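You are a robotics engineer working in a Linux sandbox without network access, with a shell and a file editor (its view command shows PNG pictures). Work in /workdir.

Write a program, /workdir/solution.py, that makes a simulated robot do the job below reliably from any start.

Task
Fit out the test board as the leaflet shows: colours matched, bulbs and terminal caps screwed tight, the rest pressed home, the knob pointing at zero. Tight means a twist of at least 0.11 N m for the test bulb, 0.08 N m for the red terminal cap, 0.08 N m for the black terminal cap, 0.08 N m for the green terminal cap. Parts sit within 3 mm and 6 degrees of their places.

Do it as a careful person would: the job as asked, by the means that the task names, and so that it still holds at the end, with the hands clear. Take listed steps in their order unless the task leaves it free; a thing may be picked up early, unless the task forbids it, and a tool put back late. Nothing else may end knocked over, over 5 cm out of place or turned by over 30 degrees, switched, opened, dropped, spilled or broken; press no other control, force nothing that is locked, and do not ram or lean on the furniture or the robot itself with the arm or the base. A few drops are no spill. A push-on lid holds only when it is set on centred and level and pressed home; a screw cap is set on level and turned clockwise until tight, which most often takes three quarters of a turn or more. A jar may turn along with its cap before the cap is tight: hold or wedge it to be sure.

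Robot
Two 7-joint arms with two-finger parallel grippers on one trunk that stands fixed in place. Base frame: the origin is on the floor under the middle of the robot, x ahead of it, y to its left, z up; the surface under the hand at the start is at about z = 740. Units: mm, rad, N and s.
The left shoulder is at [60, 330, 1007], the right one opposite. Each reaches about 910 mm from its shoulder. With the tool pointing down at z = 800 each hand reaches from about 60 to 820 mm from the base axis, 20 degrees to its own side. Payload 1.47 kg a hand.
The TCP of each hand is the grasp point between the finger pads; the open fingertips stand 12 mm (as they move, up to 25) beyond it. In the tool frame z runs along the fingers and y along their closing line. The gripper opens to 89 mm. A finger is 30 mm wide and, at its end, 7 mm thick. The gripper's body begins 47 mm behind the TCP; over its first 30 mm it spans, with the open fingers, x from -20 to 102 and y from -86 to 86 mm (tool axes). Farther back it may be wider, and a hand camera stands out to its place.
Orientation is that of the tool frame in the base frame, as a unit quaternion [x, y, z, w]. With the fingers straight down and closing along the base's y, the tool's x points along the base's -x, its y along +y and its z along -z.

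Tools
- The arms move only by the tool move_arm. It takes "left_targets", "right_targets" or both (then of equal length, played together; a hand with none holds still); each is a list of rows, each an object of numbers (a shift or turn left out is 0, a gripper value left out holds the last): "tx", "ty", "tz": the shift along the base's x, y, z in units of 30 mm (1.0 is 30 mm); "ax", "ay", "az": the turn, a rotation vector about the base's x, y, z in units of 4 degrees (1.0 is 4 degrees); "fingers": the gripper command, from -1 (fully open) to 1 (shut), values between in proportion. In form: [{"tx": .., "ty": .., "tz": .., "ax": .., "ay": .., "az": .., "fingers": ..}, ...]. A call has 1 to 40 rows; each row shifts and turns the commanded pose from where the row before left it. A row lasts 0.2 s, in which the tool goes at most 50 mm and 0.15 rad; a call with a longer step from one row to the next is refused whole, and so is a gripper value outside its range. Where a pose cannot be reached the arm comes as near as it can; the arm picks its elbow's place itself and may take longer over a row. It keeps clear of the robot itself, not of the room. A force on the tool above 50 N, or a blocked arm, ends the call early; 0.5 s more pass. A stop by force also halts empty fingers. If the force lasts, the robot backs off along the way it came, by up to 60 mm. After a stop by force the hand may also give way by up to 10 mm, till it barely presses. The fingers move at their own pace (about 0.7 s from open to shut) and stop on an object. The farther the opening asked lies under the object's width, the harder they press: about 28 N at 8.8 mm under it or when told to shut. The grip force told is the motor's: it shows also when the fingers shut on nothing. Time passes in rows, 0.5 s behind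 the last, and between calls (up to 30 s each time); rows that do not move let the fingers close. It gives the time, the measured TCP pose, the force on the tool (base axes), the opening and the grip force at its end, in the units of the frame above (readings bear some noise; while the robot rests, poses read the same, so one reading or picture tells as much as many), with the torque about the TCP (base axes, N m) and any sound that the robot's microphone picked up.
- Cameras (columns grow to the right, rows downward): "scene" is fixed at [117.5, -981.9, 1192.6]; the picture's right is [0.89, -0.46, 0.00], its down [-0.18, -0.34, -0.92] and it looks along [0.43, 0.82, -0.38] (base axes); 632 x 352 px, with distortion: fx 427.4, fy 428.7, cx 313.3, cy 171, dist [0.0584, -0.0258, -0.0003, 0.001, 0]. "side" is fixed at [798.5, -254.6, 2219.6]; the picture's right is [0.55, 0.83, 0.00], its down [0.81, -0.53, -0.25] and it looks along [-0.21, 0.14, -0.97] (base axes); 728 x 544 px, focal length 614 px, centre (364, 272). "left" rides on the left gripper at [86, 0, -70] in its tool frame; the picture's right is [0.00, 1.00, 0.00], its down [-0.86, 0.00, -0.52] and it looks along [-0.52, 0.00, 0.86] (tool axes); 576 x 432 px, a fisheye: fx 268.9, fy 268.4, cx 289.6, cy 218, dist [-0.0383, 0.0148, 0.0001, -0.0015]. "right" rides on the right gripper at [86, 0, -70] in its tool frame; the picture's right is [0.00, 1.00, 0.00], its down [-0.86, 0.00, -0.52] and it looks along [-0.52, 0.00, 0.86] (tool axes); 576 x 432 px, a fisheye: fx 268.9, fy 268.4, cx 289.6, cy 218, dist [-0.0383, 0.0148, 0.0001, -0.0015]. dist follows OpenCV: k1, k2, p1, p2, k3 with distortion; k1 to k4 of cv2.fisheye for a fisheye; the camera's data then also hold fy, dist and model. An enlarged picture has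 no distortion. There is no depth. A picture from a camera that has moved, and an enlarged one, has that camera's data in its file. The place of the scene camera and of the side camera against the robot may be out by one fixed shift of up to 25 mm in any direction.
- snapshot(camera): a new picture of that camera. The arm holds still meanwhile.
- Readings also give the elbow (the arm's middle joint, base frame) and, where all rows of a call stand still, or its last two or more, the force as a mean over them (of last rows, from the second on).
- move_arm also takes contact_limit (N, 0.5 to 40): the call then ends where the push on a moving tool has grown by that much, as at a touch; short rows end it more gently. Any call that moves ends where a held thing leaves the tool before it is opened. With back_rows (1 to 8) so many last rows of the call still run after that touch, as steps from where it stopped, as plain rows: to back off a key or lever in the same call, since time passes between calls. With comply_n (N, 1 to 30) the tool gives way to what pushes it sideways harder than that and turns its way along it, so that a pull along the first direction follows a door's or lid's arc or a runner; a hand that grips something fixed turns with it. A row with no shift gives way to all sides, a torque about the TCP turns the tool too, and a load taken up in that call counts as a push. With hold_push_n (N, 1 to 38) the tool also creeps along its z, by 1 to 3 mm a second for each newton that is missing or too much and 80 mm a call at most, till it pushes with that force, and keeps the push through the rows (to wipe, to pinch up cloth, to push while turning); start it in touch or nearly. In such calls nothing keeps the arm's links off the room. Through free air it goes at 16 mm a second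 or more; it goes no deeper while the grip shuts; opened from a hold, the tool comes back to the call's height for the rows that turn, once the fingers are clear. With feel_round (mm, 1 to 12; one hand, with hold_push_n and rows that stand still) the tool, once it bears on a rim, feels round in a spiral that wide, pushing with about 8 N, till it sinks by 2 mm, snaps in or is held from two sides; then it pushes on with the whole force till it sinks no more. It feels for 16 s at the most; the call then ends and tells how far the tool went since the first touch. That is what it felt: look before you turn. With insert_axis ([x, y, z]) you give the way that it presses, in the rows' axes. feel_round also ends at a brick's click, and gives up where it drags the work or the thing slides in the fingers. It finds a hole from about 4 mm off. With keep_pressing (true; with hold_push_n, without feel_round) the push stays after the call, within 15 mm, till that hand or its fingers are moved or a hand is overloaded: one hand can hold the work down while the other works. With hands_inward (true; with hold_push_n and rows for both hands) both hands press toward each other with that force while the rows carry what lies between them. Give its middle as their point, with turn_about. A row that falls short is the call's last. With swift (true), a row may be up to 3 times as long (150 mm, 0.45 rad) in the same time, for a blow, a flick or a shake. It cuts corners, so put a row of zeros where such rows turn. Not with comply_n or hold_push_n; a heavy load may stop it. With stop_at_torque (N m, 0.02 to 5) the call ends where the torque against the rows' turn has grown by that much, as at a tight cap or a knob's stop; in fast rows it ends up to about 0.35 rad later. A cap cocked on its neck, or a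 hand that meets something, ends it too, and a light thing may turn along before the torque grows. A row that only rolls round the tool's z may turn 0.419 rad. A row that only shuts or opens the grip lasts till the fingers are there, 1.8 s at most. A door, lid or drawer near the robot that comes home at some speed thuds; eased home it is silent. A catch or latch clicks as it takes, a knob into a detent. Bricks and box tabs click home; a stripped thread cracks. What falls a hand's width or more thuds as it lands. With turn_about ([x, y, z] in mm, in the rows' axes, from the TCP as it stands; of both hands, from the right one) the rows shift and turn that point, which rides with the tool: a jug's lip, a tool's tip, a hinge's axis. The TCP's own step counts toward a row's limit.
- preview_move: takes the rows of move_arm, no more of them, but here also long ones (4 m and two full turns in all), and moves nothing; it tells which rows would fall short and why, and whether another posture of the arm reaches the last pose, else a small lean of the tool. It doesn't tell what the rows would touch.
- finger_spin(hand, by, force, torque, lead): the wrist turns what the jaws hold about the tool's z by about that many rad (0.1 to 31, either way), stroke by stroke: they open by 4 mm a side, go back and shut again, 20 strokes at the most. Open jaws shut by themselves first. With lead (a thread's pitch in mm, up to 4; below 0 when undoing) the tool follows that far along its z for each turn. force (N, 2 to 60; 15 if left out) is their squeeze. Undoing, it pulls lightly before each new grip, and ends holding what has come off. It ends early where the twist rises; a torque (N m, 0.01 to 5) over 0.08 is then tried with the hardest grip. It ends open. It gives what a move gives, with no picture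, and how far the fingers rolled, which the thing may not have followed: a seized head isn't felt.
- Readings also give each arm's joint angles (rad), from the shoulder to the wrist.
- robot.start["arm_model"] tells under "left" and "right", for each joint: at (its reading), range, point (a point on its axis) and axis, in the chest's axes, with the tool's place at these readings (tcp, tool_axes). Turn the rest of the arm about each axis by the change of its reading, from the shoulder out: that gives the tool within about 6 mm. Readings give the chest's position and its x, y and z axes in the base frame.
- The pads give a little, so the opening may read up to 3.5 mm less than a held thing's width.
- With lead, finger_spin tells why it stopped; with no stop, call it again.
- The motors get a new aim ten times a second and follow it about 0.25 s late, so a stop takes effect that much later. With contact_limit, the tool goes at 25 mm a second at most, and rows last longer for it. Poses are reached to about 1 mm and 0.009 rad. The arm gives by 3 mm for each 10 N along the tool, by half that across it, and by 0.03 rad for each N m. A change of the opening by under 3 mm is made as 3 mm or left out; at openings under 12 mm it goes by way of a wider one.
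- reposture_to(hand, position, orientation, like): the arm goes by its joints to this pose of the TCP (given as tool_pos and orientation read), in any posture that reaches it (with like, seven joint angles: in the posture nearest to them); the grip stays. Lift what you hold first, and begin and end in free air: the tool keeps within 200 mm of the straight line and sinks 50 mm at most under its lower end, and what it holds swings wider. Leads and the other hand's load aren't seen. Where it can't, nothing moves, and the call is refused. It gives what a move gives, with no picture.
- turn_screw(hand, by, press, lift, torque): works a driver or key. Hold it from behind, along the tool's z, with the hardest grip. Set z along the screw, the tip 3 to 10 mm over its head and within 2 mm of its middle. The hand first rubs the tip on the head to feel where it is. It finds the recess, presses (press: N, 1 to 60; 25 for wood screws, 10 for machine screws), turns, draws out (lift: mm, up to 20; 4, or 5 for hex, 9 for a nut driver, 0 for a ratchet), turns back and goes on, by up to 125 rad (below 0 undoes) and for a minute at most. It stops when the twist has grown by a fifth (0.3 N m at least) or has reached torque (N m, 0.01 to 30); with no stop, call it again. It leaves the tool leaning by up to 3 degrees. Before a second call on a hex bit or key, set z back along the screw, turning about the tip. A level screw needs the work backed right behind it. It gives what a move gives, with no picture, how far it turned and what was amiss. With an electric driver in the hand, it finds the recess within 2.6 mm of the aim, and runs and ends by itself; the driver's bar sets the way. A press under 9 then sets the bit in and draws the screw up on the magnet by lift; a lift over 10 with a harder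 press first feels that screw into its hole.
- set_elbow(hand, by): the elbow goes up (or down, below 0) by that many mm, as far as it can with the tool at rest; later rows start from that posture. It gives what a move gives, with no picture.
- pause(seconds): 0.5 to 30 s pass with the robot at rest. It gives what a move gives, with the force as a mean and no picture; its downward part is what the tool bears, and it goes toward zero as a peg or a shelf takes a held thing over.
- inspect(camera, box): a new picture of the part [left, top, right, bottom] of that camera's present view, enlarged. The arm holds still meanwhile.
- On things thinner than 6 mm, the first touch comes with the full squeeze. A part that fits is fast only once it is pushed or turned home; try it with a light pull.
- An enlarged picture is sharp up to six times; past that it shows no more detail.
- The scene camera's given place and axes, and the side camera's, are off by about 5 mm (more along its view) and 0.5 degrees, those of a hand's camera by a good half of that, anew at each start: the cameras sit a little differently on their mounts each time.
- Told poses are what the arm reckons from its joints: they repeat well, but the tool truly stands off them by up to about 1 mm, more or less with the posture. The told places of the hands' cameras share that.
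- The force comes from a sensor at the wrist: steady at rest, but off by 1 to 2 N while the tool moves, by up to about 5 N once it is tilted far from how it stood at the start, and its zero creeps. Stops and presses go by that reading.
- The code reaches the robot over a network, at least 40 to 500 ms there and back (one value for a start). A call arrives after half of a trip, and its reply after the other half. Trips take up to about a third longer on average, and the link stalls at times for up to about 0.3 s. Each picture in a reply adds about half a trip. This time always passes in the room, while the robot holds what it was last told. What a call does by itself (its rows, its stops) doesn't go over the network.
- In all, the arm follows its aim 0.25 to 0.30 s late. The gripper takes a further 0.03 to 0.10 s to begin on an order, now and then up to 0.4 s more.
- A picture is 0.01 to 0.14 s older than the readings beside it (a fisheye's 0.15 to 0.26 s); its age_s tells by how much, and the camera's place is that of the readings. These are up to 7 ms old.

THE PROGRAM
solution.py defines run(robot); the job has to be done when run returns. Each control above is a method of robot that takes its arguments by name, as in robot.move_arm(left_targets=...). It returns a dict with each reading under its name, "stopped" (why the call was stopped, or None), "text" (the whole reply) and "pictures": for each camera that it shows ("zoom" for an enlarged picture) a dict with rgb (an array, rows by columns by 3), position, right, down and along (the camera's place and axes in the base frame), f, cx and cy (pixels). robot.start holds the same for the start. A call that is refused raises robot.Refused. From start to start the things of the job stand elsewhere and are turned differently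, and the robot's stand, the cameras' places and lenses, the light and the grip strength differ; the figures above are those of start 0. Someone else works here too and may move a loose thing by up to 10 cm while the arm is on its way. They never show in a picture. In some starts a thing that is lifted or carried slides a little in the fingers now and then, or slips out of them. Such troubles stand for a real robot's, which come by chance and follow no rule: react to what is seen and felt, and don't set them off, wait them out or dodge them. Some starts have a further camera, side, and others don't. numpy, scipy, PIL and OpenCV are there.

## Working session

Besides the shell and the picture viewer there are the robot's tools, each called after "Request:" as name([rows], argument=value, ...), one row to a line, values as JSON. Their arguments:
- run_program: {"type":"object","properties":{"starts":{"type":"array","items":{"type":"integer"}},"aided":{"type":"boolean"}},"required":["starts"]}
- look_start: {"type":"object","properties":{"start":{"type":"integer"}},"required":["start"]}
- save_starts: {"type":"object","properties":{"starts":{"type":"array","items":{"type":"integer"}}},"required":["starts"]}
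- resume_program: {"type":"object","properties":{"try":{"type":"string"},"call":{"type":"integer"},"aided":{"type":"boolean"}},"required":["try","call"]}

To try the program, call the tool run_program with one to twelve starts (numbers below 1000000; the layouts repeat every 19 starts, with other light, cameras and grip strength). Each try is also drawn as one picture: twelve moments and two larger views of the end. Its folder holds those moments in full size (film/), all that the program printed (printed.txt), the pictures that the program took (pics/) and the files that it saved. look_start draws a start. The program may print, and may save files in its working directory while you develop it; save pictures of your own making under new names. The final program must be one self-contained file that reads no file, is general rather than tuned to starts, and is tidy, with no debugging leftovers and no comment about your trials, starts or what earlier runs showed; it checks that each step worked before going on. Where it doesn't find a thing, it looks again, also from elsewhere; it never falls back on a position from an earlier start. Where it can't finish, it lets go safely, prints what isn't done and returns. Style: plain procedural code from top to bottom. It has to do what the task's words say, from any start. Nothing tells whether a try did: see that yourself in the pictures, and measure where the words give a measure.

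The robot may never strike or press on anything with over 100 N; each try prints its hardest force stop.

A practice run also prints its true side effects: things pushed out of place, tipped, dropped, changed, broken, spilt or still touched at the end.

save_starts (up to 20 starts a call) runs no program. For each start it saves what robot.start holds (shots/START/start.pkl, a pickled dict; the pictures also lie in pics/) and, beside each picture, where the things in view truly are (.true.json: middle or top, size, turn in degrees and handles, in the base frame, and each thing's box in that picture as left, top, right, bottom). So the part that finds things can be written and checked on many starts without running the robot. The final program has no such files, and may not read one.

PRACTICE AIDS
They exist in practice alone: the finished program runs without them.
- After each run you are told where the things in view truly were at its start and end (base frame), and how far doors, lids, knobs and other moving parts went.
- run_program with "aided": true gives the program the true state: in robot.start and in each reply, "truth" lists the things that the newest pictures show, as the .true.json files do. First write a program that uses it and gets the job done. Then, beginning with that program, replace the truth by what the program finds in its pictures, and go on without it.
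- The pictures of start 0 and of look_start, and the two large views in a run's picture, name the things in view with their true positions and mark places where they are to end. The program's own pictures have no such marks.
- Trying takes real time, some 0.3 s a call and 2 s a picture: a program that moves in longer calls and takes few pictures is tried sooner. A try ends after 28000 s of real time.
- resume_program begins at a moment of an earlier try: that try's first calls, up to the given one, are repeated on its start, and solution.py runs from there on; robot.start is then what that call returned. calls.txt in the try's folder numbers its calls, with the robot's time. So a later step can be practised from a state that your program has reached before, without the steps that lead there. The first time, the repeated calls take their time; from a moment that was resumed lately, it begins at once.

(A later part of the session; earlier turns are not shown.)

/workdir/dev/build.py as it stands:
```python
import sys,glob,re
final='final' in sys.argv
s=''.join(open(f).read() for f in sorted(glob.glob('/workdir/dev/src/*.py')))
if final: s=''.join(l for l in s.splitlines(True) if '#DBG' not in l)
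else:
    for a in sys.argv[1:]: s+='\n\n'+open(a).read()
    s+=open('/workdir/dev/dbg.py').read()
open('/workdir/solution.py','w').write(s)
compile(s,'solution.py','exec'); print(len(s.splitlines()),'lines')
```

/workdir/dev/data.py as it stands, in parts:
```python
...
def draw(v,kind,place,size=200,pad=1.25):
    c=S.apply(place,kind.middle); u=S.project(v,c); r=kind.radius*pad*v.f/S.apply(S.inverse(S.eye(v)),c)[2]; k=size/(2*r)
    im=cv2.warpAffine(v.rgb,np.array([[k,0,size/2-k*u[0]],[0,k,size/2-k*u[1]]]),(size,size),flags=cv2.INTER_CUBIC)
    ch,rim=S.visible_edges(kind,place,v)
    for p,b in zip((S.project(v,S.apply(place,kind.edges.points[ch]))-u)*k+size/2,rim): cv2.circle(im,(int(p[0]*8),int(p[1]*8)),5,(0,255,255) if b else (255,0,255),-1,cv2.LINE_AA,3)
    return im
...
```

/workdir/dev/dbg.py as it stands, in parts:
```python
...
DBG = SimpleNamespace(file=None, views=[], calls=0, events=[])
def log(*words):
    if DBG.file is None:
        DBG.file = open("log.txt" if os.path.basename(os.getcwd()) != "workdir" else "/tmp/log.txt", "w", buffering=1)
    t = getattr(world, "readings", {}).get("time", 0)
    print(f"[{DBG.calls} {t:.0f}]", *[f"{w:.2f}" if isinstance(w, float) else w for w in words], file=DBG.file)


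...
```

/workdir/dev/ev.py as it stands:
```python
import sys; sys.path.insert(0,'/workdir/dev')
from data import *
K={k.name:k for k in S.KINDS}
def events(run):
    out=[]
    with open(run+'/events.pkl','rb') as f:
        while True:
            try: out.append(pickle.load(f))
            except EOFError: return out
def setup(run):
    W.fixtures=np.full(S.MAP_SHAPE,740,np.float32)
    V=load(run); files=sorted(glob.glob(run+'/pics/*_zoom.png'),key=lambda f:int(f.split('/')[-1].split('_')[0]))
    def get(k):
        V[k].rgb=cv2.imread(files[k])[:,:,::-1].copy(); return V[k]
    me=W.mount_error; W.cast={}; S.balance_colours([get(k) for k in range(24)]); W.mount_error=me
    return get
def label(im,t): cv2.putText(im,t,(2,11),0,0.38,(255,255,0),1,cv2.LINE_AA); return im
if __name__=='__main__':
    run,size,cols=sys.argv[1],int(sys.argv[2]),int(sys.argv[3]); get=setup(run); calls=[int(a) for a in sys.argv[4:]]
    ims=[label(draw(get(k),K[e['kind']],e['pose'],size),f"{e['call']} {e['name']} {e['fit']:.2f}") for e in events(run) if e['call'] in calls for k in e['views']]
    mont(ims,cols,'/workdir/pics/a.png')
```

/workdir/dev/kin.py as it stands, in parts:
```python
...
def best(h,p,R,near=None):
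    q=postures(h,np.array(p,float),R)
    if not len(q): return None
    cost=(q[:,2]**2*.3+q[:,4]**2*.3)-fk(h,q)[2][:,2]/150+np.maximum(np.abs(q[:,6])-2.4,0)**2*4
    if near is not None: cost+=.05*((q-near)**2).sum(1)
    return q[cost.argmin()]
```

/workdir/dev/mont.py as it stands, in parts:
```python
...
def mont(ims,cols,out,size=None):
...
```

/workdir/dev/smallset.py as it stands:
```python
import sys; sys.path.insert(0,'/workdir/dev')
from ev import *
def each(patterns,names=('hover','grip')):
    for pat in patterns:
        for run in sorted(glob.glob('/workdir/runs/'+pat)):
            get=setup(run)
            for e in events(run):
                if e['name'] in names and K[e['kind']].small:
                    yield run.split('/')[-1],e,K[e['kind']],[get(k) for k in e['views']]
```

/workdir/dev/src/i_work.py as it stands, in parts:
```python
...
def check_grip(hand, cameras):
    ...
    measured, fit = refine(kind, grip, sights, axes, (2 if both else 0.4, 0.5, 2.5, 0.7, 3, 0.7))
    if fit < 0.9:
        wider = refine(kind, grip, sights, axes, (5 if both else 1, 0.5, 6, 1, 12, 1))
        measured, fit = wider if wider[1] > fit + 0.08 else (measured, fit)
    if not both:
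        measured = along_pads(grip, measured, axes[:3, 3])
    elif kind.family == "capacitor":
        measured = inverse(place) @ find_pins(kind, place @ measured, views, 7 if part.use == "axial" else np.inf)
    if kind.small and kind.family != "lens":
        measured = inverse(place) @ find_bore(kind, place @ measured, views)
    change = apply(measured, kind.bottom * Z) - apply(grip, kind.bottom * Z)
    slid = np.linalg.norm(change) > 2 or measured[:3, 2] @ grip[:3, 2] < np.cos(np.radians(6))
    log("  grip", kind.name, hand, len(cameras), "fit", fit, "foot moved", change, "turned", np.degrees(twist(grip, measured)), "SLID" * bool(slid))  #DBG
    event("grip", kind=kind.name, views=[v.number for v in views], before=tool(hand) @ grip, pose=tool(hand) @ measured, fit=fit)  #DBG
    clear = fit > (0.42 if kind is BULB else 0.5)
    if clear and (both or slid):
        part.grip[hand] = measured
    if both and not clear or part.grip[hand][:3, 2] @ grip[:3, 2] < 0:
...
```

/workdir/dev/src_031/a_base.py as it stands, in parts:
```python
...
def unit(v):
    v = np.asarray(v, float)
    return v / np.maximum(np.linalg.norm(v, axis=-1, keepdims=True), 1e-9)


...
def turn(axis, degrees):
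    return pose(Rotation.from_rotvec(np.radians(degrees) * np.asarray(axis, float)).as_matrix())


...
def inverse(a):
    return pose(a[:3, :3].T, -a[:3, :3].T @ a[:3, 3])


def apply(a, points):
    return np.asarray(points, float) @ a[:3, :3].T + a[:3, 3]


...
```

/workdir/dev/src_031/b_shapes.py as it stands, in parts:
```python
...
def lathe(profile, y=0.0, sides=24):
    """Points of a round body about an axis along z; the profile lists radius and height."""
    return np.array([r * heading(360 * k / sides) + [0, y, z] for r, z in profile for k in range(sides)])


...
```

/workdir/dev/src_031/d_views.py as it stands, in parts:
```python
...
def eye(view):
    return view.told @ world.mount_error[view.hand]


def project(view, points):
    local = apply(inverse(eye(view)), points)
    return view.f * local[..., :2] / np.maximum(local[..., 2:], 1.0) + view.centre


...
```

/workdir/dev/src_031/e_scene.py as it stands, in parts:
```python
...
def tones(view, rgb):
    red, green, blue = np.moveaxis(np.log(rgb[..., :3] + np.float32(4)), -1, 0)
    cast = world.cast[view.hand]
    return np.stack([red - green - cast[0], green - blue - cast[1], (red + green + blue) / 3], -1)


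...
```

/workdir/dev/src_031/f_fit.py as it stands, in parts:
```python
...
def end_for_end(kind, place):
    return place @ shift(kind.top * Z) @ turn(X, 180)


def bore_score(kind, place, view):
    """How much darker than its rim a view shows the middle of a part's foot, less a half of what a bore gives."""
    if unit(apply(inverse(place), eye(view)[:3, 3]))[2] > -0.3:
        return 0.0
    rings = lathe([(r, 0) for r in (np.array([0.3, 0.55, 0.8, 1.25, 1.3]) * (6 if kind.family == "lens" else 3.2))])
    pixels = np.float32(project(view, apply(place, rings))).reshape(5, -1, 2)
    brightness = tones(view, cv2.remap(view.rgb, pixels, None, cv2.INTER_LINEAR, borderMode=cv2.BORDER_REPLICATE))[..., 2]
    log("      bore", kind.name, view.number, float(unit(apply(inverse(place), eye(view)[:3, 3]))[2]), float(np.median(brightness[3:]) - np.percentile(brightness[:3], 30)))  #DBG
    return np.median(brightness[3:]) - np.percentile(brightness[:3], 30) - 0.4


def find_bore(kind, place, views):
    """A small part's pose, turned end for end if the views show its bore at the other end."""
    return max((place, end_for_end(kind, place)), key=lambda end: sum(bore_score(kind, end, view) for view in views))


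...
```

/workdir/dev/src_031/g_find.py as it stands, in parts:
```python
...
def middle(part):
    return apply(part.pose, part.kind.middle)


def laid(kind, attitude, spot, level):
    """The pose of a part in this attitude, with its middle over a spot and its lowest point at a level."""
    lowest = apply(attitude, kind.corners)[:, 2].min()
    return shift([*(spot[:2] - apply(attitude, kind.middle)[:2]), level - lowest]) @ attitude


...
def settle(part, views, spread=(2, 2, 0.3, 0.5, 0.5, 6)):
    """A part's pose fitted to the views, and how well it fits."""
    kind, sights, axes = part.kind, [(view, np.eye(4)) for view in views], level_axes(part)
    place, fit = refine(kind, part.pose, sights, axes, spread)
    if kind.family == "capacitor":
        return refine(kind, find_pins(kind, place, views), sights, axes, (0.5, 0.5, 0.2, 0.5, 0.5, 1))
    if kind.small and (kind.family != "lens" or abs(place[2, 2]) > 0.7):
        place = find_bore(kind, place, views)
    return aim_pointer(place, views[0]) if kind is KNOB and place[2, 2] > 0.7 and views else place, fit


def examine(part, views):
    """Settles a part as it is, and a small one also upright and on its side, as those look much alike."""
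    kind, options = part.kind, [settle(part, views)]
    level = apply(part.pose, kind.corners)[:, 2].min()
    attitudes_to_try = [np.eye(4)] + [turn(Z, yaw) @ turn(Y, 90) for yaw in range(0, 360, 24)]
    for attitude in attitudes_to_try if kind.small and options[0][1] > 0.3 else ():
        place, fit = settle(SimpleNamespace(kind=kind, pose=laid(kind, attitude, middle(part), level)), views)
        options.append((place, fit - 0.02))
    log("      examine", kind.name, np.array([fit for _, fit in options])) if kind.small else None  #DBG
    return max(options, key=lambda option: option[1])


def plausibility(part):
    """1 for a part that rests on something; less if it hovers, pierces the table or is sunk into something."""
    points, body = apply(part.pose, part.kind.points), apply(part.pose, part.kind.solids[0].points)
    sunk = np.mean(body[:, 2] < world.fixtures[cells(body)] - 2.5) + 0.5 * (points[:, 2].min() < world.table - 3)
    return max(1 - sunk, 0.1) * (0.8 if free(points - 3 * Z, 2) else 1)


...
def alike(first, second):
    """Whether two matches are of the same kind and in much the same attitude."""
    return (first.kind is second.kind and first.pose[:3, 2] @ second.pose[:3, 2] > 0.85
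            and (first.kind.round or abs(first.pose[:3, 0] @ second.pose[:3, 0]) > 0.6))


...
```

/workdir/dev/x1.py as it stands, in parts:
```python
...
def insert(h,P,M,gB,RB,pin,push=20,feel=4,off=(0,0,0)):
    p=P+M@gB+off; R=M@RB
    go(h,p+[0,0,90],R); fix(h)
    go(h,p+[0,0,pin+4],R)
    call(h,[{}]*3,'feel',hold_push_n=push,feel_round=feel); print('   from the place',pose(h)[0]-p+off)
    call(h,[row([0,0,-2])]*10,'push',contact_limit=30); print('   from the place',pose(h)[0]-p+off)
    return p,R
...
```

```bash
cd /workdir && python3 - <<'EOF'
import re
p='dev/src/f_fit.py'; s=open(p).read()
old=s[s.index('def bore_score'):s.index('def find_bore')]
new='''def bore_score(kind, place, view):
    """By how much a view gets darker across the edge of a part's bore, less a half of what a bore gives."""
    if unit(apply(inverse(place), eye(view)[:3, 3]))[2] > -0.3:
        return 0.0
    pixels = np.float32(project(view, apply(place, lathe([(2.6, 0), (4, 0)])))).reshape(2, -1, 2)
    inner, outer = tones(view, cv2.remap(view.rgb, pixels, None, cv2.INTER_LINEAR, borderMode=cv2.BORDER_REPLICATE))[..., 2]
    log("      bore", kind.name, view.number, float(np.percentile(outer - inner, 70)))  #DBG
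    return np.percentile(outer - inner, 70) - 0.15


'''
s=s.replace(old,new)
s=s.replace('''    """A small part's pose, turned end for end if the views show its bore at the other end."""''','''    """The pose of a cap or the knob, turned end for end if the views show its bore at the other end."""''')
open(p,'w').write(s)

p='dev/src/g_find.py'; s=open(p).read()
s=s.replace('''    if kind.small and (kind.family != "lens" or abs(place[2, 2]) > 0.7):''','''    if kind.family in ("cap", "knob"):''')
open(p,'w').write(s)
p='dev/src/i_work.py'; s=open(p).read()
s=s.replace('''    if kind.small and kind.family != "lens":
        measured''','''    if kind.family in ("cap", "knob"):
        measured''')
open(p,'w').write(s)
EOF
python3 dev/build.py; cat dev/data.py; grep -E "lens" runs/032_start*/log.txt | grep -E "hover|found|DROP|SETBACK|PICK|PUT|PASS" | cut -c1-210
```

```text
2309 lines
import sys,pickle,glob,json,cv2,numpy as np
sys.path.insert(0,'/workdir'); sys.path.insert(0,'/workdir/dev')
import solution as S
from mont import mont
W=S.world
def load(run):
    d=pickle.load(open(run+'/views.pkl','rb')); W.mount=d['mount']; W.mount_error={h:m.copy() for h,m in d['mount_error'].items()}; W.table=740.
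    for k,v in enumerate(d['views']): v.number=k
    return d['views']
def pix(run,v):
    v.rgb=cv2.imread(sorted(glob.glob(run+'/pics/*_zoom.png'),key=lambda f:int(f.split('/')[-1].split('_')[0]))[v.number])[:,:,::-1].copy(); return v
def views(run): return [pix(run,v) for v in load(run)]
def truth(n):
    best=[]
    for f in glob.glob(f'/workdir/shots/{n%19}/pics/*.true.json'):
        for o in json.load(open(f))['things']:
            if not any(o['name']==b['name'] and o['centre']==b['centre'] for b in best): best.append(o)
    return best
def draw(v,kind,place,size=200,pad=1.25):
    c=S.apply(place,kind.middle); u=S.project(v,c); r=kind.radius*pad*v.f/S.apply(S.inverse(S.eye(v)),c)[2]; k=size/(2*r)
    im=cv2.warpAffine(v.rgb,np.array([[k,0,size/2-k*u[0]],[0,k,size/2-k*u[1]]]),(size,size),flags=cv2.INTER_CUBIC)
    ch,rim=S.visible_edges(kind,place,v)
    for p,b in zip((S.project(v,S.apply(place,kind.edges.points[ch]))-u)*k+size/2,rim): cv2.circle(im,(int(p[0]*8),int(p[1]*8)),5,(0,255,255) if b else (255,0,255),-1,cv2.LINE_AA,3)
    return im
def scene(run):
    V=views(run); W.cast={}; W.parts=[]; W.held=dict.fromkeys(S.HANDS); W.mount_error={h:np.eye(4) for h in S.HANDS}
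    S.balance_colours(V[:24]); S.find_board(V[:24]); ok=S.true_up(V[:32]); S.map_fixtures(V[:24]); return V
def compare(parts,n):
    out=[]
    for o in truth(n):
        name={'test bulb':'bulb','fuse carrier':'fuse','shorting link':'link','regulator knob':'knob'}.get(o['name'],o['name'])
        d=[S.middle(p)-o['centre'] for p in parts if p.kind.name==name]
        d=min(d,key=np.linalg.norm) if d else np.ones(3)*99
        out.append((name,d))
    return out
runs/032_start0/log.txt:[70 137]   found green lens [ 505.38 -599.25  748.49] axis [-0. -0.  1.] share 0.66 fit 1.60
runs/032_start0/log.txt:[70 137]   found orange lens [ 677.87 -293.67  748.38] axis [ 0. -0.  1.] share 0.68 fit 1.68
runs/032_start0/log.txt:[248 543] PICK orange lens right axial [ 677.87 -293.67  748.38] cost 0.09 z [-0.  0. -1.] w 16.91 34.91
runs/032_start0/log.txt:[251 550]   hover orange lens fit 1.68 1.79 moved [-0.34 -0.54  0.02] [-0.01 -0.01  0.09]
runs/032_start0/log.txt:[256 565] DROP orange lens [ 414.8 -383.6  823. ]
runs/032_start0/log.txt:[256 565] SETBACK the orange lens was dropped on purpose
runs/032_start0/log.txt:[314 671]   found orange lens [ 394.75 -434.27  748.37] axis [ 0. -0. -1.] share 0.39 fit 1.07
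runs/032_start0/log.txt:[314 671] SETBACK the orange lens cannot be reached
runs/032_start0/log.txt:[370 804]   found orange lens [ 392.66 -433.85  748.87] axis [-0.49  0.87  0.  ] share 0.57 fit 1.10
runs/032_start0/log.txt:[370 804] PICK orange lens right carry [ 392.66 -433.85  748.87] cost 23.63 z [-0.  0. -1.] w 17.00 35.00
runs/032_start0/log.txt:[373 819]   hover orange lens fit 1.10 1.25 moved [-0.99  1.63 -0.23] [-47.24 -80.9   47.98]
runs/032_start0/log.txt:[373 819] SETBACK the orange lens has to be taken otherwise
runs/032_start0/log.txt:[373 819] SETBACK the orange lens cannot be reached
runs/032_start0/log.txt:[430 954]   found orange lens [ 393.09 -434.19  748.81] axis [ 0.01  0.   -1.  ] share 0.54 fit 1.41
runs/032_start0/log.txt:[430 954] SETBACK the orange lens cannot be reached
runs/032_start0/log.txt:[486 1089] PICK green lens right axial [ 505.38 -599.25  748.49] cost 0.07 z [ 0.  0. -1.] w 16.87 34.87
runs/032_start0/log.txt:[489 1105]   hover green lens fit 1.60 1.72 moved [-0.6   0.29  0.02] [ 0.02 -0.04 -0.03]
runs/032_start0/log.txt:[499 1129] DROP green lens [ 473.6 -381.7  810.8]
runs/032_start0/log.txt:[499 1129] SETBACK the green lens was dropped on purpose
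runs/032_start0/log.txt:[506 1140]   found green lens [ 436.3  -434.69  748.65] axis [0.76 0.65 0.  ] share 0.73 fit 1.65
runs/032_start0/log.txt:[506 1140] PICK green lens right side [ 436.3  -434.69  748.65] cost 9.94 z [ 0.  0. -1.] w 17.00 35.00
runs/032_start0/log.txt:[509 1150]   hover green lens fit 1.65 1.83 moved [ 0.88  0.14 -0.06] [-0.03  0.11 -1.59]
runs/032_start0/log.txt:[512 1158] SETBACK the green lens could not be picked up
runs/032_start0/log.txt:[519 1170]   found green lens [ 436.47 -434.51  748.7 ] axis [0.75 0.66 0.  ] share 0.73 fit 1.67
runs/032_start0/log.txt:[519 1170] PICK green lens right carry [ 436.47 -434.51  748.7 ] cost 21.05 z [ 0.  0. -1.] w 17.00 35.00
runs/032_start0/log.txt:[522 1178]   hover green lens fit 1.67 1.74 moved [ 0.03 -0.64 -0.03] [ 0.06 -0.1  -2.92]
runs/032_start0/log.txt:[526 1188] PUT green lens right [ 368.04 -207.    748.67] z [ 0.  0. -1.]
runs/032_start0/log.txt:[531 1201] PICK green lens left side [ 364.   -200.    748.67] cost 7.85 z [-0.  0. -1.] w 17.00 35.00
runs/032_start0/log.txt:[536 1212]   hover green lens fit 1.67 1.77 moved [-1.24 -0.52  0.  ] [ 0.   -0.   -0.76]
runs/032_start0/log.txt:[539 1222] PASS green lens left side
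runs/032_start0/log.txt:[645 1428]   found orange lens [ 391.67 -434.05  748.42] axis [ 0. -0. -1.] share 0.42 fit 1.06
runs/032_start1/log.txt:[72 138]   found green lens [ 622.37 -578.85  748.15] axis [-0. -0.  1.] share 0.64 fit 1.69
runs/032_start1/log.txt:[72 138]   found orange lens [ 596.36 -489.96  748.29] axis [-0.  0.  1.] share 0.63 fit 1.73
runs/032_start1/log.txt:[269 580] PICK orange lens right axial [ 596.36 -489.96  748.29] cost 0.08 z [ 0. -0. -1.] w 17.00 35.00
runs/032_start1/log.txt:[272 587]   hover orange lens fit 1.73 1.83 moved [-0.26 -0.34  0.06] [ 0.02 -0.04  0.5 ]
runs/032_start1/log.txt:[277 601] SETBACK the orange lens slipped out of the fingers
runs/032_start1/log.txt:[284 611]   found orange lens [ 601.18 -328.25  748.55] axis [0.6  0.8  0.01] share 0.72 fit 1.56
runs/032_start1/log.txt:[289 631] SETBACK the orange lens had to be dragged free
runs/032_start1/log.txt:[296 641]   found orange lens [ 592.84 -339.28  748.15] axis [0. 0. 1.] share 0.62 fit 1.76
runs/032_start1/log.txt:[296 641] PICK orange lens right axial [ 592.84 -339.28  748.15] cost 0.45 z [-0. -0. -1.] w 17.00 35.00
runs/032_start1/log.txt:[299 649]   hover orange lens fit 1.76 1.81 moved [-0.12 -0.44 -0.05] [ 0.03 -0.08  0.1 ]
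runs/032_start1/log.txt:[326 702] PICK green lens right axial [ 622.37 -578.85  748.15] cost 0.10 z [ 0.  0. -1.] w 16.89 34.89
runs/032_start1/log.txt:[329 707]   hover green lens fit 1.69 1.76 moved [-0.39  0.07  0.06] [-0.12  0.01 -0.04]
runs/032_start1/log.txt:[336 726] DROP green lens [401.2 -67.9 825.8]
runs/032_start1/log.txt:[336 726] SETBACK the green lens was dropped on purpose
runs/032_start2/log.txt:[68 108]   found green lens [ 400.   -501.4   748.24] axis [-0. -0.  1.] share 0.61 fit 1.59
runs/032_start2/log.txt:[68 108]   found orange lens [ 736.73 -464.86  748.19] axis [-0. -0.  1.] share 0.79 fit 1.69
runs/032_start2/log.txt:[266 486] PICK orange lens right axial [ 736.73 -464.86  748.19] cost 0.61 z [ 0.  0. -1.] w 17.00 35.00
runs/032_start2/log.txt:[269 492]   hover orange lens fit 1.69 1.81 moved [-0.47  0.2   0.13] [ 0.08 -0.05  0.13]
runs/032_start2/log.txt:[276 508] DROP orange lens [ 640.6 -136.   830.3]
runs/032_start2/log.txt:[276 508] SETBACK the orange lens was dropped on purpose
runs/032_start2/log.txt:[283 516]   found orange lens [ 615.35 -162.28  748.58] axis [0.3  0.95 0.  ] share 0.90 fit 1.16
runs/032_start2/log.txt:[283 516] PICK orange lens right carry [ 615.35 -162.28  748.58] cost 30.16 z [ 0.  0. -1.] w 17.00 31.00
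runs/032_start2/log.txt:[286 524]   hover orange lens fit 1.16 0.79 moved [ 0.38  0.58 -0.23] [ 57.56 -75.15 -54.27]
runs/032_start2/log.txt:[286 524] SETBACK the orange lens has to be taken otherwise
runs/032_start2/log.txt:[286 524] PICK orange lens right axial [ 615.73 -161.69  748.35] cost 0.07 z [ 0.  0. -1.] w 16.98 34.98
runs/032_start2/log.txt:[289 530]   hover orange lens fit 1.16 1.39 moved [-0.55 -0.31  0.63] [-39.39  83.07  35.9 ]
runs/032_start2/log.txt:[289 530] SETBACK the orange lens has to be taken otherwise
runs/032_start2/log.txt:[289 530] PICK orange lens right carry [ 615.18 -162.    748.98] cost 25.33 z [ 0.  0. -1.] w 17.00 29.00
runs/032_start2/log.txt:[292 534]   hover orange lens fit 1.16 1.62 moved [0.4  0.13 0.09] [-0.09  0.05 15.83]
runs/032_start2/log.txt:[292 534] SETBACK the orange lens has to be taken otherwise
runs/032_start2/log.txt:[324 592] PICK orange lens right carry [ 615.58 -161.87  749.07] cost 26.86 z [ 0.  0. -1.] w 17.00 29.00
runs/032_start2/log.txt:[327 600]   hover orange lens fit 1.16 1.52 moved [ 0.44  0.   -0.28] [-0.22  0.04  7.24]
runs/032_start2/log.txt:[331 609] PUT orange lens right [ 322.   -166.09  748.39] z [ 0.  0. -1.]
runs/032_start2/log.txt:[336 620] PICK orange lens left side [ 322.   -158.    748.39] cost 7.94 z [ 0.  0. -1.] w 17.00 35.00
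runs/032_start2/log.txt:[341 628]   hover orange lens fit 1.16 1.04 moved [-0.04  2.63 -0.16] [ 68.46 -70.44 -70.47]
runs/032_start2/log.txt:[341 628] SETBACK the orange lens has to be taken otherwise
runs/032_start2/log.txt:[341 628] PICK orange lens right axial [ 321.96 -155.37  748.22] cost 6.21 z [-0. -0. -1.] w 17.00 35.00
runs/032_start2/log.txt:[346 639]   hover orange lens fit 1.16 1.64 moved [ 0.09 -0.53  0.54] [-60.79  74.76  62.85]
runs/032_start2/log.txt:[346 639] SETBACK the orange lens has to be taken otherwise
runs/032_start2/log.txt:[346 639] PICK orange lens left side [ 322.04 -155.9   748.77] cost 7.99 z [ 0.  0. -1.] w 17.00 35.00
runs/032_start2/log.txt:[350 648]   hover orange lens fit 1.16 1.10 moved [ 1.63  1.21 -0.05] [  0.08  -0.13 -57.73]
runs/032_start2/log.txt:[350 648] SETBACK the orange lens has to be taken otherwise
runs/032_start2/log.txt:[350 648] PICK orange lens left side [ 323.68 -154.69  748.72] cost 8.22 z [ 0.  0. -1.] w 17.00 35.00
runs/032_start2/log.txt:[352 652]   hover orange lens fit 1.16 1.22 moved [-1.14 -0.49  0.21] [  0.48   0.22 127.56]
runs/032_start2/log.txt:[352 652] SETBACK the orange lens has to be taken otherwise
runs/032_start2/log.txt:[403 726] PICK orange lens left carry [ 322.54 -155.18  748.93] cost 20.09 z [-0.01  0.   -1.  ] w 17.00 35.00
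runs/032_start2/log.txt:[407 737]   hover orange lens fit 1.16 1.05 moved [-0.77  0.32 -0.14] [ -0.51  -0.53 -45.79]
runs/032_start2/log.txt:[407 737] SETBACK the orange lens has to be taken otherwise
runs/032_start2/log.txt:[407 737] PICK orange lens left side [ 321.77 -154.86  748.79] cost 10.94 z [ 0. -0. -1.] w 17.00 29.00
runs/032_start2/log.txt:[410 741]   hover orange lens fit 1.16 0.95 moved [-0.34 -0.01 -0.36] [ 78.37 -64.65 -81.41]
runs/032_start2/log.txt:[410 741] SETBACK the orange lens has to be taken otherwise
runs/032_start2/log.txt:[410 741] PICK orange lens right axial [ 321.43 -154.88  748.44] cost 6.26 z [-0.  0. -1.] w 17.00 35.00
runs/032_start2/log.txt:[415 752]   hover orange lens fit 1.16 1.65 moved [ 0.86 -0.89  0.43] [-60.22  75.65  64.01]
runs/032_start2/log.txt:[415 752] SETBACK the orange lens has to be taken otherwise
runs/032_start2/log.txt:[415 752] PICK orange lens left side [ 322.28 -155.77  748.86] cost 7.98 z [-0. -0. -1.] w 17.00 35.00
runs/032_start2/log.txt:[420 762]   hover orange lens fit 1.16 1.11 moved [0.83 1.28 0.05] [ -0.09  -0.05 -58.02]
runs/032_start2/log.txt:[420 762] SETBACK the orange lens has to be taken otherwise
runs/032_start2/log.txt:[471 835] PICK orange lens left side [ 323.12 -154.49  748.91] cost 8.19 z [-0. -0. -1.] w 17.00 35.00
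runs/032_start2/log.txt:[475 846]   hover orange lens fit 1.16 1.23 moved [-0.9  -0.21  0.2 ] [  0.74   0.05 126.65]
runs/032_start2/log.txt:[475 846] SETBACK the orange lens has to be taken otherwise
runs/032_start2/log.txt:[475 846] PICK orange lens left carry [ 322.21 -154.7   749.11] cost 20.08 z [-0.01  0.   -1.  ] w 17.00 35.00
runs/032_start2/log.txt:[477 851]   hover orange lens fit 1.16 1.03 moved [-0.35 -0.49 -0.11] [ -0.4   -0.39 -43.26]
runs/032_start2/log.txt:[477 851] SETBACK the orange lens has to be taken otherwise
runs/032_start2/log.txt:[477 851] PICK orange lens left side [ 321.86 -155.19  749.  ] cost 10.89 z [ 0. -0. -1.] w 17.00 29.00
runs/032_start2/log.txt:[480 855]   hover orange lens fit 1.16 1.04 moved [-0.55  0.19  0.09] [ 0.32  0.11 68.7 ]
runs/032_start2/log.txt:[480 855] SETBACK the orange lens has to be taken otherwise
runs/032_start2/log.txt:[480 855] PICK green lens right axial [ 400.   -501.4   748.24] cost 1.70 z [ 0.  0. -1.] w 17.00 35.00
runs/032_start2/log.txt:[483 860]   hover green lens fit 1.59 1.79 moved [-0.18  0.15 -0.06] [-0.14  0.19  0.5 ]
runs/032_start2/log.txt:[490 877] DROP green lens [ 401.6 -387.3  813.5]
runs/032_start2/log.txt:[490 877] SETBACK the green lens was dropped on purpose
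runs/032_start2/log.txt:[497 885]   found green lens [ 505.49 -474.78  748.59] axis [-0.6  0.8  0. ] share 0.77 fit 1.68
runs/032_start2/log.txt:[502 904] SETBACK the green lens had to be dragged free
runs/032_start2/log.txt:[509 912]   found green lens [ 501.05 -481.57  748.61] axis [-0.69  0.73  0.  ] share 0.73 fit 1.66
runs/032_start2/log.txt:[514 928] SETBACK the green lens had to be dragged free
runs/032_start2/log.txt:[521 936]   found green lens [ 496.24 -485.14  748.49] axis [-0.75  0.66  0.  ] share 0.73 fit 1.72
runs/032_start2/log.txt:[521 936] PICK green lens right carry [ 496.24 -485.14  748.49] cost 29.79 z [-0.  0. -1.] w 17.00 31.00
runs/032_start2/log.txt:[524 941]   hover green lens fit 1.72 1.78 moved [-0.2   0.16 -0.02] [-0.11 -0.09 -0.2 ]
runs/032_start2/log.txt:[528 950] PUT green lens right [ 322.   -166.09  748.39] z [ 0.  0. -1.]
runs/032_start2/log.txt:[536 964] SETBACK something is in the way of the green lens
runs/032_start2/log.txt:[537 964] PUT green lens right [322.   -96.09 748.39] z [ 0.  0. -1.]
runs/032_start2/log.txt:[549 985]   found orange lens [ 322.32 -154.86  748.43] axis [-0.11  0.99 -0.  ] share 0.88 fit 1.23
runs/032_start2/log.txt:[600 1062] PICK green lens left side [322.   -88.   748.39] cost 7.96 z [ 0.  0. -1.] w 17.00 35.00
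runs/032_start2/log.txt:[603 1072]   hover green lens fit 1.72 1.77 moved [ 0.19  0.96 -0.03] [-0.13  0.1   0.1 ]
runs/032_start2/log.txt:[606 1080] PASS green lens left side
runs/032_start2/log.txt:[618 1102] SETBACK the green lens slipped out of the fingers
runs/032_start2/log.txt:[625 1110]   found green lens [ 529.46 -335.16  748.59] axis [0.98 0.17 0.  ] share 0.69 fit 1.47
runs/032_start2/log.txt:[625 1110] PICK green lens right carry [ 529.46 -335.16  748.59] cost 29.72 z [ 0.  0. -1.] w 17.00 31.00
runs/032_start2/log.txt:[628 1117]   hover green lens fit 1.47 1.70 moved [-0.44  0.3  -0.01] [-0.01 -0.02  4.76]
runs/032_start2/log.txt:[628 1117] SETBACK the green lens has to be taken otherwise
runs/032_start2/log.txt:[693 1239] PICK green lens right side [ 529.02 -334.86  748.58] cost 13.63 z [ 0.  0. -1.] w 17.00 29.00
runs/032_start2/log.txt:[696 1248]   hover green lens fit 1.47 1.84 moved [0.15 1.01 0.05] [-0.1   0.23  1.09]
runs/032_start2/log.txt:[700 1258] PASS green lens right side
runs/032_start4/log.txt:[71 108]   found green lens [ 664.07 -378.11  748.2 ] axis [-0.  0.  1.] share 0.68 fit 1.65
runs/032_start4/log.txt:[71 108]   found orange lens [393.96 -22.61 748.37] axis [-0.  0.  1.] share 0.65 fit 1.46
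runs/032_start4/log.txt:[229 405] PICK orange lens right axial [393.96 -22.61 748.37] cost 0.12 z [ 0. -0. -1.] w 17.00 35.00
runs/032_start4/log.txt:[232 410]   hover orange lens fit 1.46 1.82 moved [-0.34  0.2  -0.  ] [ 0.01  0.   -0.01]
runs/032_start4/log.txt:[237 422] DROP orange lens [ 513.2 -358.5  831. ]
runs/032_start4/log.txt:[237 422] SETBACK the orange lens was dropped on purpose
runs/032_start4/log.txt:[244 429]   found orange lens [ 407.98 -294.87  748.24] axis [ 0.39 -0.92  0.  ] share 0.69 fit 1.48
runs/032_start4/log.txt:[244 429] PICK orange lens right side [ 407.98 -294.87  748.24] cost 12.35 z [ 0. -0. -1.] w 17.00 35.00
runs/032_start4/log.txt:[247 437]   hover orange lens fit 1.48 1.81 moved [ 0.09 -1.14  0.09] [ 0.02 -0.01  0.72]
runs/032_start4/log.txt:[250 445] PASS orange lens right side
runs/032_start4/log.txt:[287 503] PICK green lens right axial [ 664.07 -378.11  748.2 ] cost 0.07 z [ 0. -0. -1.] w 17.00 35.00
runs/032_start4/log.txt:[289 506]   hover green lens fit 1.65 1.76 moved [ 0.59 -0.26 -0.05] [0.03 0.1  0.35]
runs/032_start4/log.txt:[295 522] DROP green lens [ 547.9 -202.7  821.7]
runs/032_start4/log.txt:[295 522] SETBACK the green lens was dropped on purpose
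runs/032_start4/log.txt:[302 529]   found green lens [ 416.7  -255.19  747.92] axis [0. 0. 1.] share 0.54 fit 1.46
runs/032_start4/log.txt:[302 529] PICK green lens left axial [ 416.7  -255.19  747.92] cost 0.50 z [-0. -0. -1.] w 17.00 35.00
runs/032_start4/log.txt:[307 542]   hover green lens fit 1.46 1.79 moved [ 1.58  0.11 -0.01] [ 0.11 -0.08  1.34]
```

```bash
cd /workdir && cat > dev/lenstest.py <<'EOF'
import sys; sys.path.insert(0,'/workdir/dev')
from smallset import *
from types import SimpleNamespace as N
S.log=lambda *a:None
ims=[]
for run,e,kind,views in each(sys.argv[1:],('hover',)):
    if kind.family!='lens': continue
    part=N(kind=kind,pose=e['before']); level=S.apply(part.pose,kind.corners)[:,2].min()
    out=[];best=(0,None)
    for tilt,yaws,spread in ((0,[0],(2,2,.3,.5,.5,6)),(90,range(0,360,24),(2,2,.3,.5,.5,6)),(150,range(0,360,45),(2,2,.3,6,6,6)),(180,[0],(2,2,.3,6,6,6))):
        r=max((S.settle(N(kind=kind,pose=S.laid(kind,S.turn(S.Z,y)@S.turn(S.Y,tilt),S.middle(part),level)),views,spread) for y in yaws),key=lambda o:o[1])
        out.append(f"{tilt}: {r[1]:.2f} {np.degrees(np.arccos(r[0][2,2])):.0f}/{np.degrees(np.arctan2(r[0][1,2],r[0][0,2])):.0f}")
        if r[1]>best[0]: best=(r[1],r[0])
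    print(run,e['call'],kind.name[:1],f"was {e['fit']:.2f}",' | '.join(out))
    ims.append(label(draw(views[0],kind,best[1],150,1.5),f"{run[-2:]} {e['call']} {best[0]:.2f}"))
mont(ims,9,'/workdir/pics/a.png')
EOF
OMP_NUM_THREADS=1 python3 dev/lenstest.py '032_*' '031_start6[13]'
```

```text
032_start0 251 o was 1.79 0: 1.80 0/53 | 90: 1.30 90/25 | 150: 1.31 152/15 | 180: 1.61 175/-149
032_start0 373 o was 1.25 0: 1.27 0/59 | 90: 1.00 90/40 | 150: 1.23 153/123 | 180: 1.28 175/118
032_start0 489 g was 1.72 0: 1.72 0/47 | 90: 1.23 90/150 | 150: 1.31 174/108 | 180: 1.56 173/140
032_start0 509 g was 1.83 0: 1.50 0/50 | 90: 1.83 90/36 | 150: 1.39 157/-140 | 180: 1.37 179/33
032_start0 522 g was 1.74 0: 1.43 0/-176 | 90: 1.70 90/35 | 150: 1.62 151/30 | 180: 1.57 177/3
032_start0 536 g was 1.77 0: 1.46 0/67 | 90: 1.78 90/119 | 150: 1.37 156/-70 | 180: 1.31 176/129
032_start1 272 o was 1.83 0: 1.83 0/-149 | 90: 1.29 90/2 | 150: 1.50 169/-171 | 180: 1.70 174/-177
032_start1 299 o was 1.81 0: 1.80 0/-56 | 90: 1.26 90/119 | 150: 1.27 151/107 | 180: 1.64 174/-68
032_start1 329 g was 1.76 0: 1.74 0/-72 | 90: 1.20 90/-29 | 150: 1.31 170/178 | 180: 1.63 173/157
032_start2 269 o was 1.81 0: 1.82 0/23 | 90: 1.30 90/3 | 150: 1.55 170/-171 | 180: 1.67 172/-177
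032_start2 286 o was 0.79 0: 0.81 0/-144 | 90: 0.77 90/120 | 150: 1.14 156/53 | 180: 0.98 165/64
032_start2 289 o was 1.39 0: 0.91 0/-120 | 90: 1.41 90/48 | 150: 1.79 148/83 | 180: 1.38 163/107
032_start2 292 o was 1.62 0: 1.19 0/-50 | 90: 1.63 90/66 | 150: 1.77 149/83 | 180: 1.47 171/141
032_start2 327 o was 1.52 0: 1.34 1/-19 | 90: 1.54 90/73 | 150: 1.78 148/83 | 180: 1.45 174/114
032_start2 341 o was 1.04 0: 1.06 0/29 | 90: 1.06 90/19 | 150: 1.79 149/89 | 180: 1.16 168/74
032_start2 346 o was 1.64 0: 1.13 0/0 | 90: 1.66 90/80 | 150: 1.82 149/99 | 180: 1.53 169/155
032_start2 350 o was 1.10 0: 0.96 0/-139 | 90: 1.12 90/22 | 150: 1.77 145/98 | 180: 1.00 175/112
032_start2 352 o was 1.22 0: 0.78 0/-32 | 90: 1.24 89/150 | 150: 1.75 146/95 | 180: 1.21 157/100
032_start2 407 o was 1.05 0: 0.78 0/92 | 90: 1.07 90/104 | 150: 1.55 147/100 | 180: 0.90 162/-175
032_start2 410 o was 0.95 0: 0.97 0/-54 | 90: 0.91 90/97 | 150: 1.39 149/94 | 180: 1.12 161/106
032_start2 415 o was 1.65 0: 1.18 1/-46 | 90: 1.67 90/80 | 150: 1.82 148/100 | 180: 1.53 169/162
032_start2 420 o was 1.11 0: 0.96 0/-95 | 90: 1.13 90/22 | 150: 1.77 144/101 | 180: 1.01 172/87
032_start2 475 o was 1.23 0: 0.81 0/-41 | 90: 1.25 89/149 | 150: 1.75 147/93 | 180: 1.19 158/110
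032_start2 477 o was 1.03 0: 0.78 0/52 | 90: 1.05 90/105 | 150: 1.46 147/102 | 180: 0.78 172/100
032_start2 480 o was 1.04 0: 1.06 0/-104 | 90: 1.06 90/174 | 150: 1.64 148/96 | 180: 1.42 152/106
032_start2 483 g was 1.79 0: 1.80 0/9 | 90: 1.24 91/-168 | 150: 1.52 169/-179 | 180: 1.65 172/173
032_start2 524 g was 1.78 0: 1.43 0/-144 | 90: 1.79 90/139 | 150: 1.31 145/-41 | 180: 1.36 174/151
032_start2 603 g was 1.77 0: 1.53 0/85 | 90: 1.78 90/91 | 150: 1.39 158/-91 | 180: 1.38 175/107
032_start2 628 g was 1.70 0: 1.36 0/-145 | 90: 1.68 90/18 | 150: 1.58 155/18 | 180: 1.59 174/43
032_start2 696 g was 1.84 0: 1.51 0/31 | 90: 1.81 90/15 | 150: 1.41 158/-168 | 180: 1.38 177/23
032_start4 232 o was 1.82 0: 1.81 0/-58 | 90: 1.29 90/70 | 150: 1.61 133/-118 | 180: 1.70 173/-117
032_start4 247 o was 1.81 0: 1.44 0/-59 | 90: 1.82 90/-66 | 150: 1.39 155/120 | 180: 1.37 179/65
032_start4 289 g was 1.76 0: 1.78 0/-39 | 90: 1.19 90/-168 | 150: 1.22 147/-176 | 180: 1.57 172/-175
032_start4 307 g was 1.79 0: 1.80 0/-44 | 90: 1.24 90/124 | 150: 1.24 169/143 | 180: 1.55 173/112
031_start61 752 o was 1.83 0: 1.82 0/-126 | 90: 1.30 90/49 | 150: 1.59 170/-135 | 180: 1.67 174/-132
031_start61 780 g was 1.81 0: 1.80 0/-118 | 90: 1.26 90/-1 | 150: 1.36 168/-168 | 180: 1.67 173/-174
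031_start63 636 o was 1.80 0: 1.80 0/-162 | 90: 1.26 90/5 | 150: 1.23 149/-168 | 180: 1.64 173/-171
031_start63 665 g was 1.73 0: 1.71 0/-102 | 90: 1.04 90/-168 | 150: 1.50 159/104 | 180: 1.62 174/93
031_start63 677 g was 1.70 0: 1.70 0/12 | 90: 1.22 91/125 | 150: 1.22 169/140 | 180: 1.50 172/116
```

View /workdir/pics/a.png

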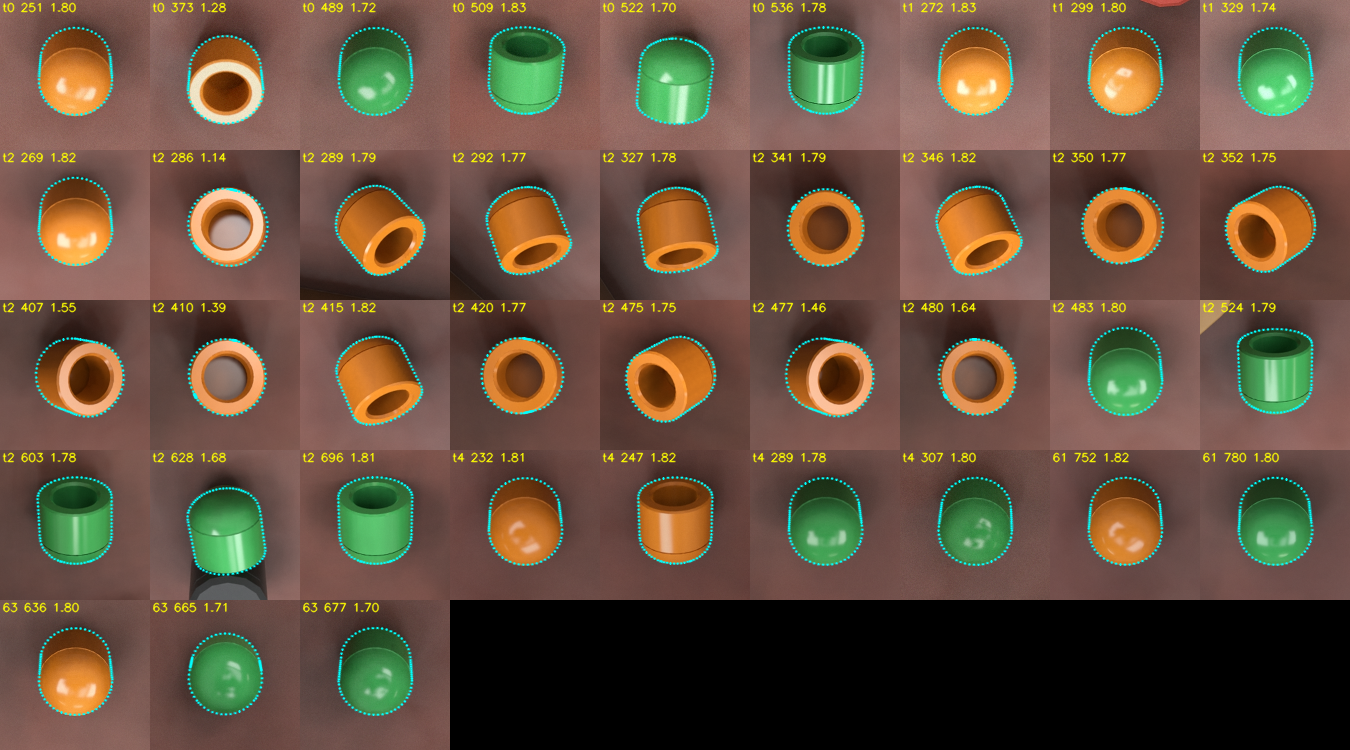

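```bash
cd /workdir && python3 - <<'EOF'
p='dev/src/f_fit.py'; s=open(p).read()
s=s.replace('''    pixels = np.float32(project(view, apply(place, lathe([(2.6, 0), (4, 0)])))).reshape(2, -1, 2)
''','''    rings = lathe([(0.8, 0), (1.25, 0)]) * (5.6 if kind.family == "lens" else 3.2)
    pixels = np.float32(project(view, apply(place, rings))).reshape(2, -1, 2)
''')
s=s.replace('''    """The pose of a cap or the knob, turned end''','''    """A small part's pose, turned end''')
open(p,'w').write(s)
p='dev/src/g_find.py'; s=open(p).read()
s=s.replace('''    if kind.family in ("cap", "knob"):''','''    if kind.small and (kind.family != "lens" or abs(place[2, 2]) > 0.95):''')
old=s[s.index('def examine'):s.index('def plausibility')]
new='''def examine(part, views):
    """Settles a part as it is, and a small one also in the other ways that it can rest, as those look much alike."""
    kind, options = part.kind, [settle(part, views)]
    level = apply(part.pose, kind.corners)[:, 2].min()
    ways = [(0, 0), *product(range(0, 360, 24), (90, 147) if kind.family == "lens" else (90,))]
    for yaw, tilt in ways if kind.small and options[0][1] > 0.3 else ():
        place = laid(kind, turn(Z, yaw) @ turn(Y, tilt), middle(part), level)
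        place, fit = settle(SimpleNamespace(kind=kind, pose=place), views)
        options.append((place, fit - 0.02))
    log("      examine", kind.name, np.array([fit for _, fit in options])) if kind.small else None  #DBG
    return max(options, key=lambda option: option[1])


'''
s=s.replace(old,new)
open(p,'w').write(s)
EOF
python3 dev/build.py
cat > dev/smalltest.py <<'EOF'
import sys; sys.path.insert(0,'/workdir/dev')
from smallset import *
from types import SimpleNamespace as N
S.log=lambda *a:None
ims=[];n=0
for run,e,kind,views in each(sys.argv[1:]):
    n+=1
    if e['name']=='hover':
        place,fit=S.examine(N(kind=kind,pose=e['before']),views)
    elif kind.family!='lens':
        place,fit=S.find_bore(kind,e['pose'],views),e['fit']
    else: continue
    b=[sum(S.bore_score(kind,p,v) for v in views) for p in (place,S.end_for_end(kind,place))]
    if place[2,2]<0.95 and e['name']=='hover' or place[:3,2]@e['before'][:3,2]<0.9 or (b[0]-b[1]<0.06 and e['name']=='hover'):
        im=draw(views[0],kind,place,130,1.5)
        u=S.project(views[0],S.apply(place,[kind.middle,kind.middle+10*S.Z])); d=S.unit(u[1]-u[0])*30
        cv2.arrowedLine(im,(65,65),(int(65+d[0]),int(65+d[1])),(255,255,255),1,cv2.LINE_AA)
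        cv2.putText(im,f"{np.degrees(np.arccos(place[2,2])):.0f} b {b[0]:.2f} {b[1]:.2f}",(2,124),0,0.38,(255,255,0),1,cv2.LINE_AA)
        ims.append(label(im,f"{run[-2:]} {e['call']}{e['name'][0]} {fit:.2f}"))
print(n,len(ims))
mont(ims,11,'/workdir/pics/a.png')
EOF
OMP_NUM_THREADS=1 python3 dev/smalltest.py '032_*' '031_*' '025_*'
```

```text
2311 lines
471 97
```

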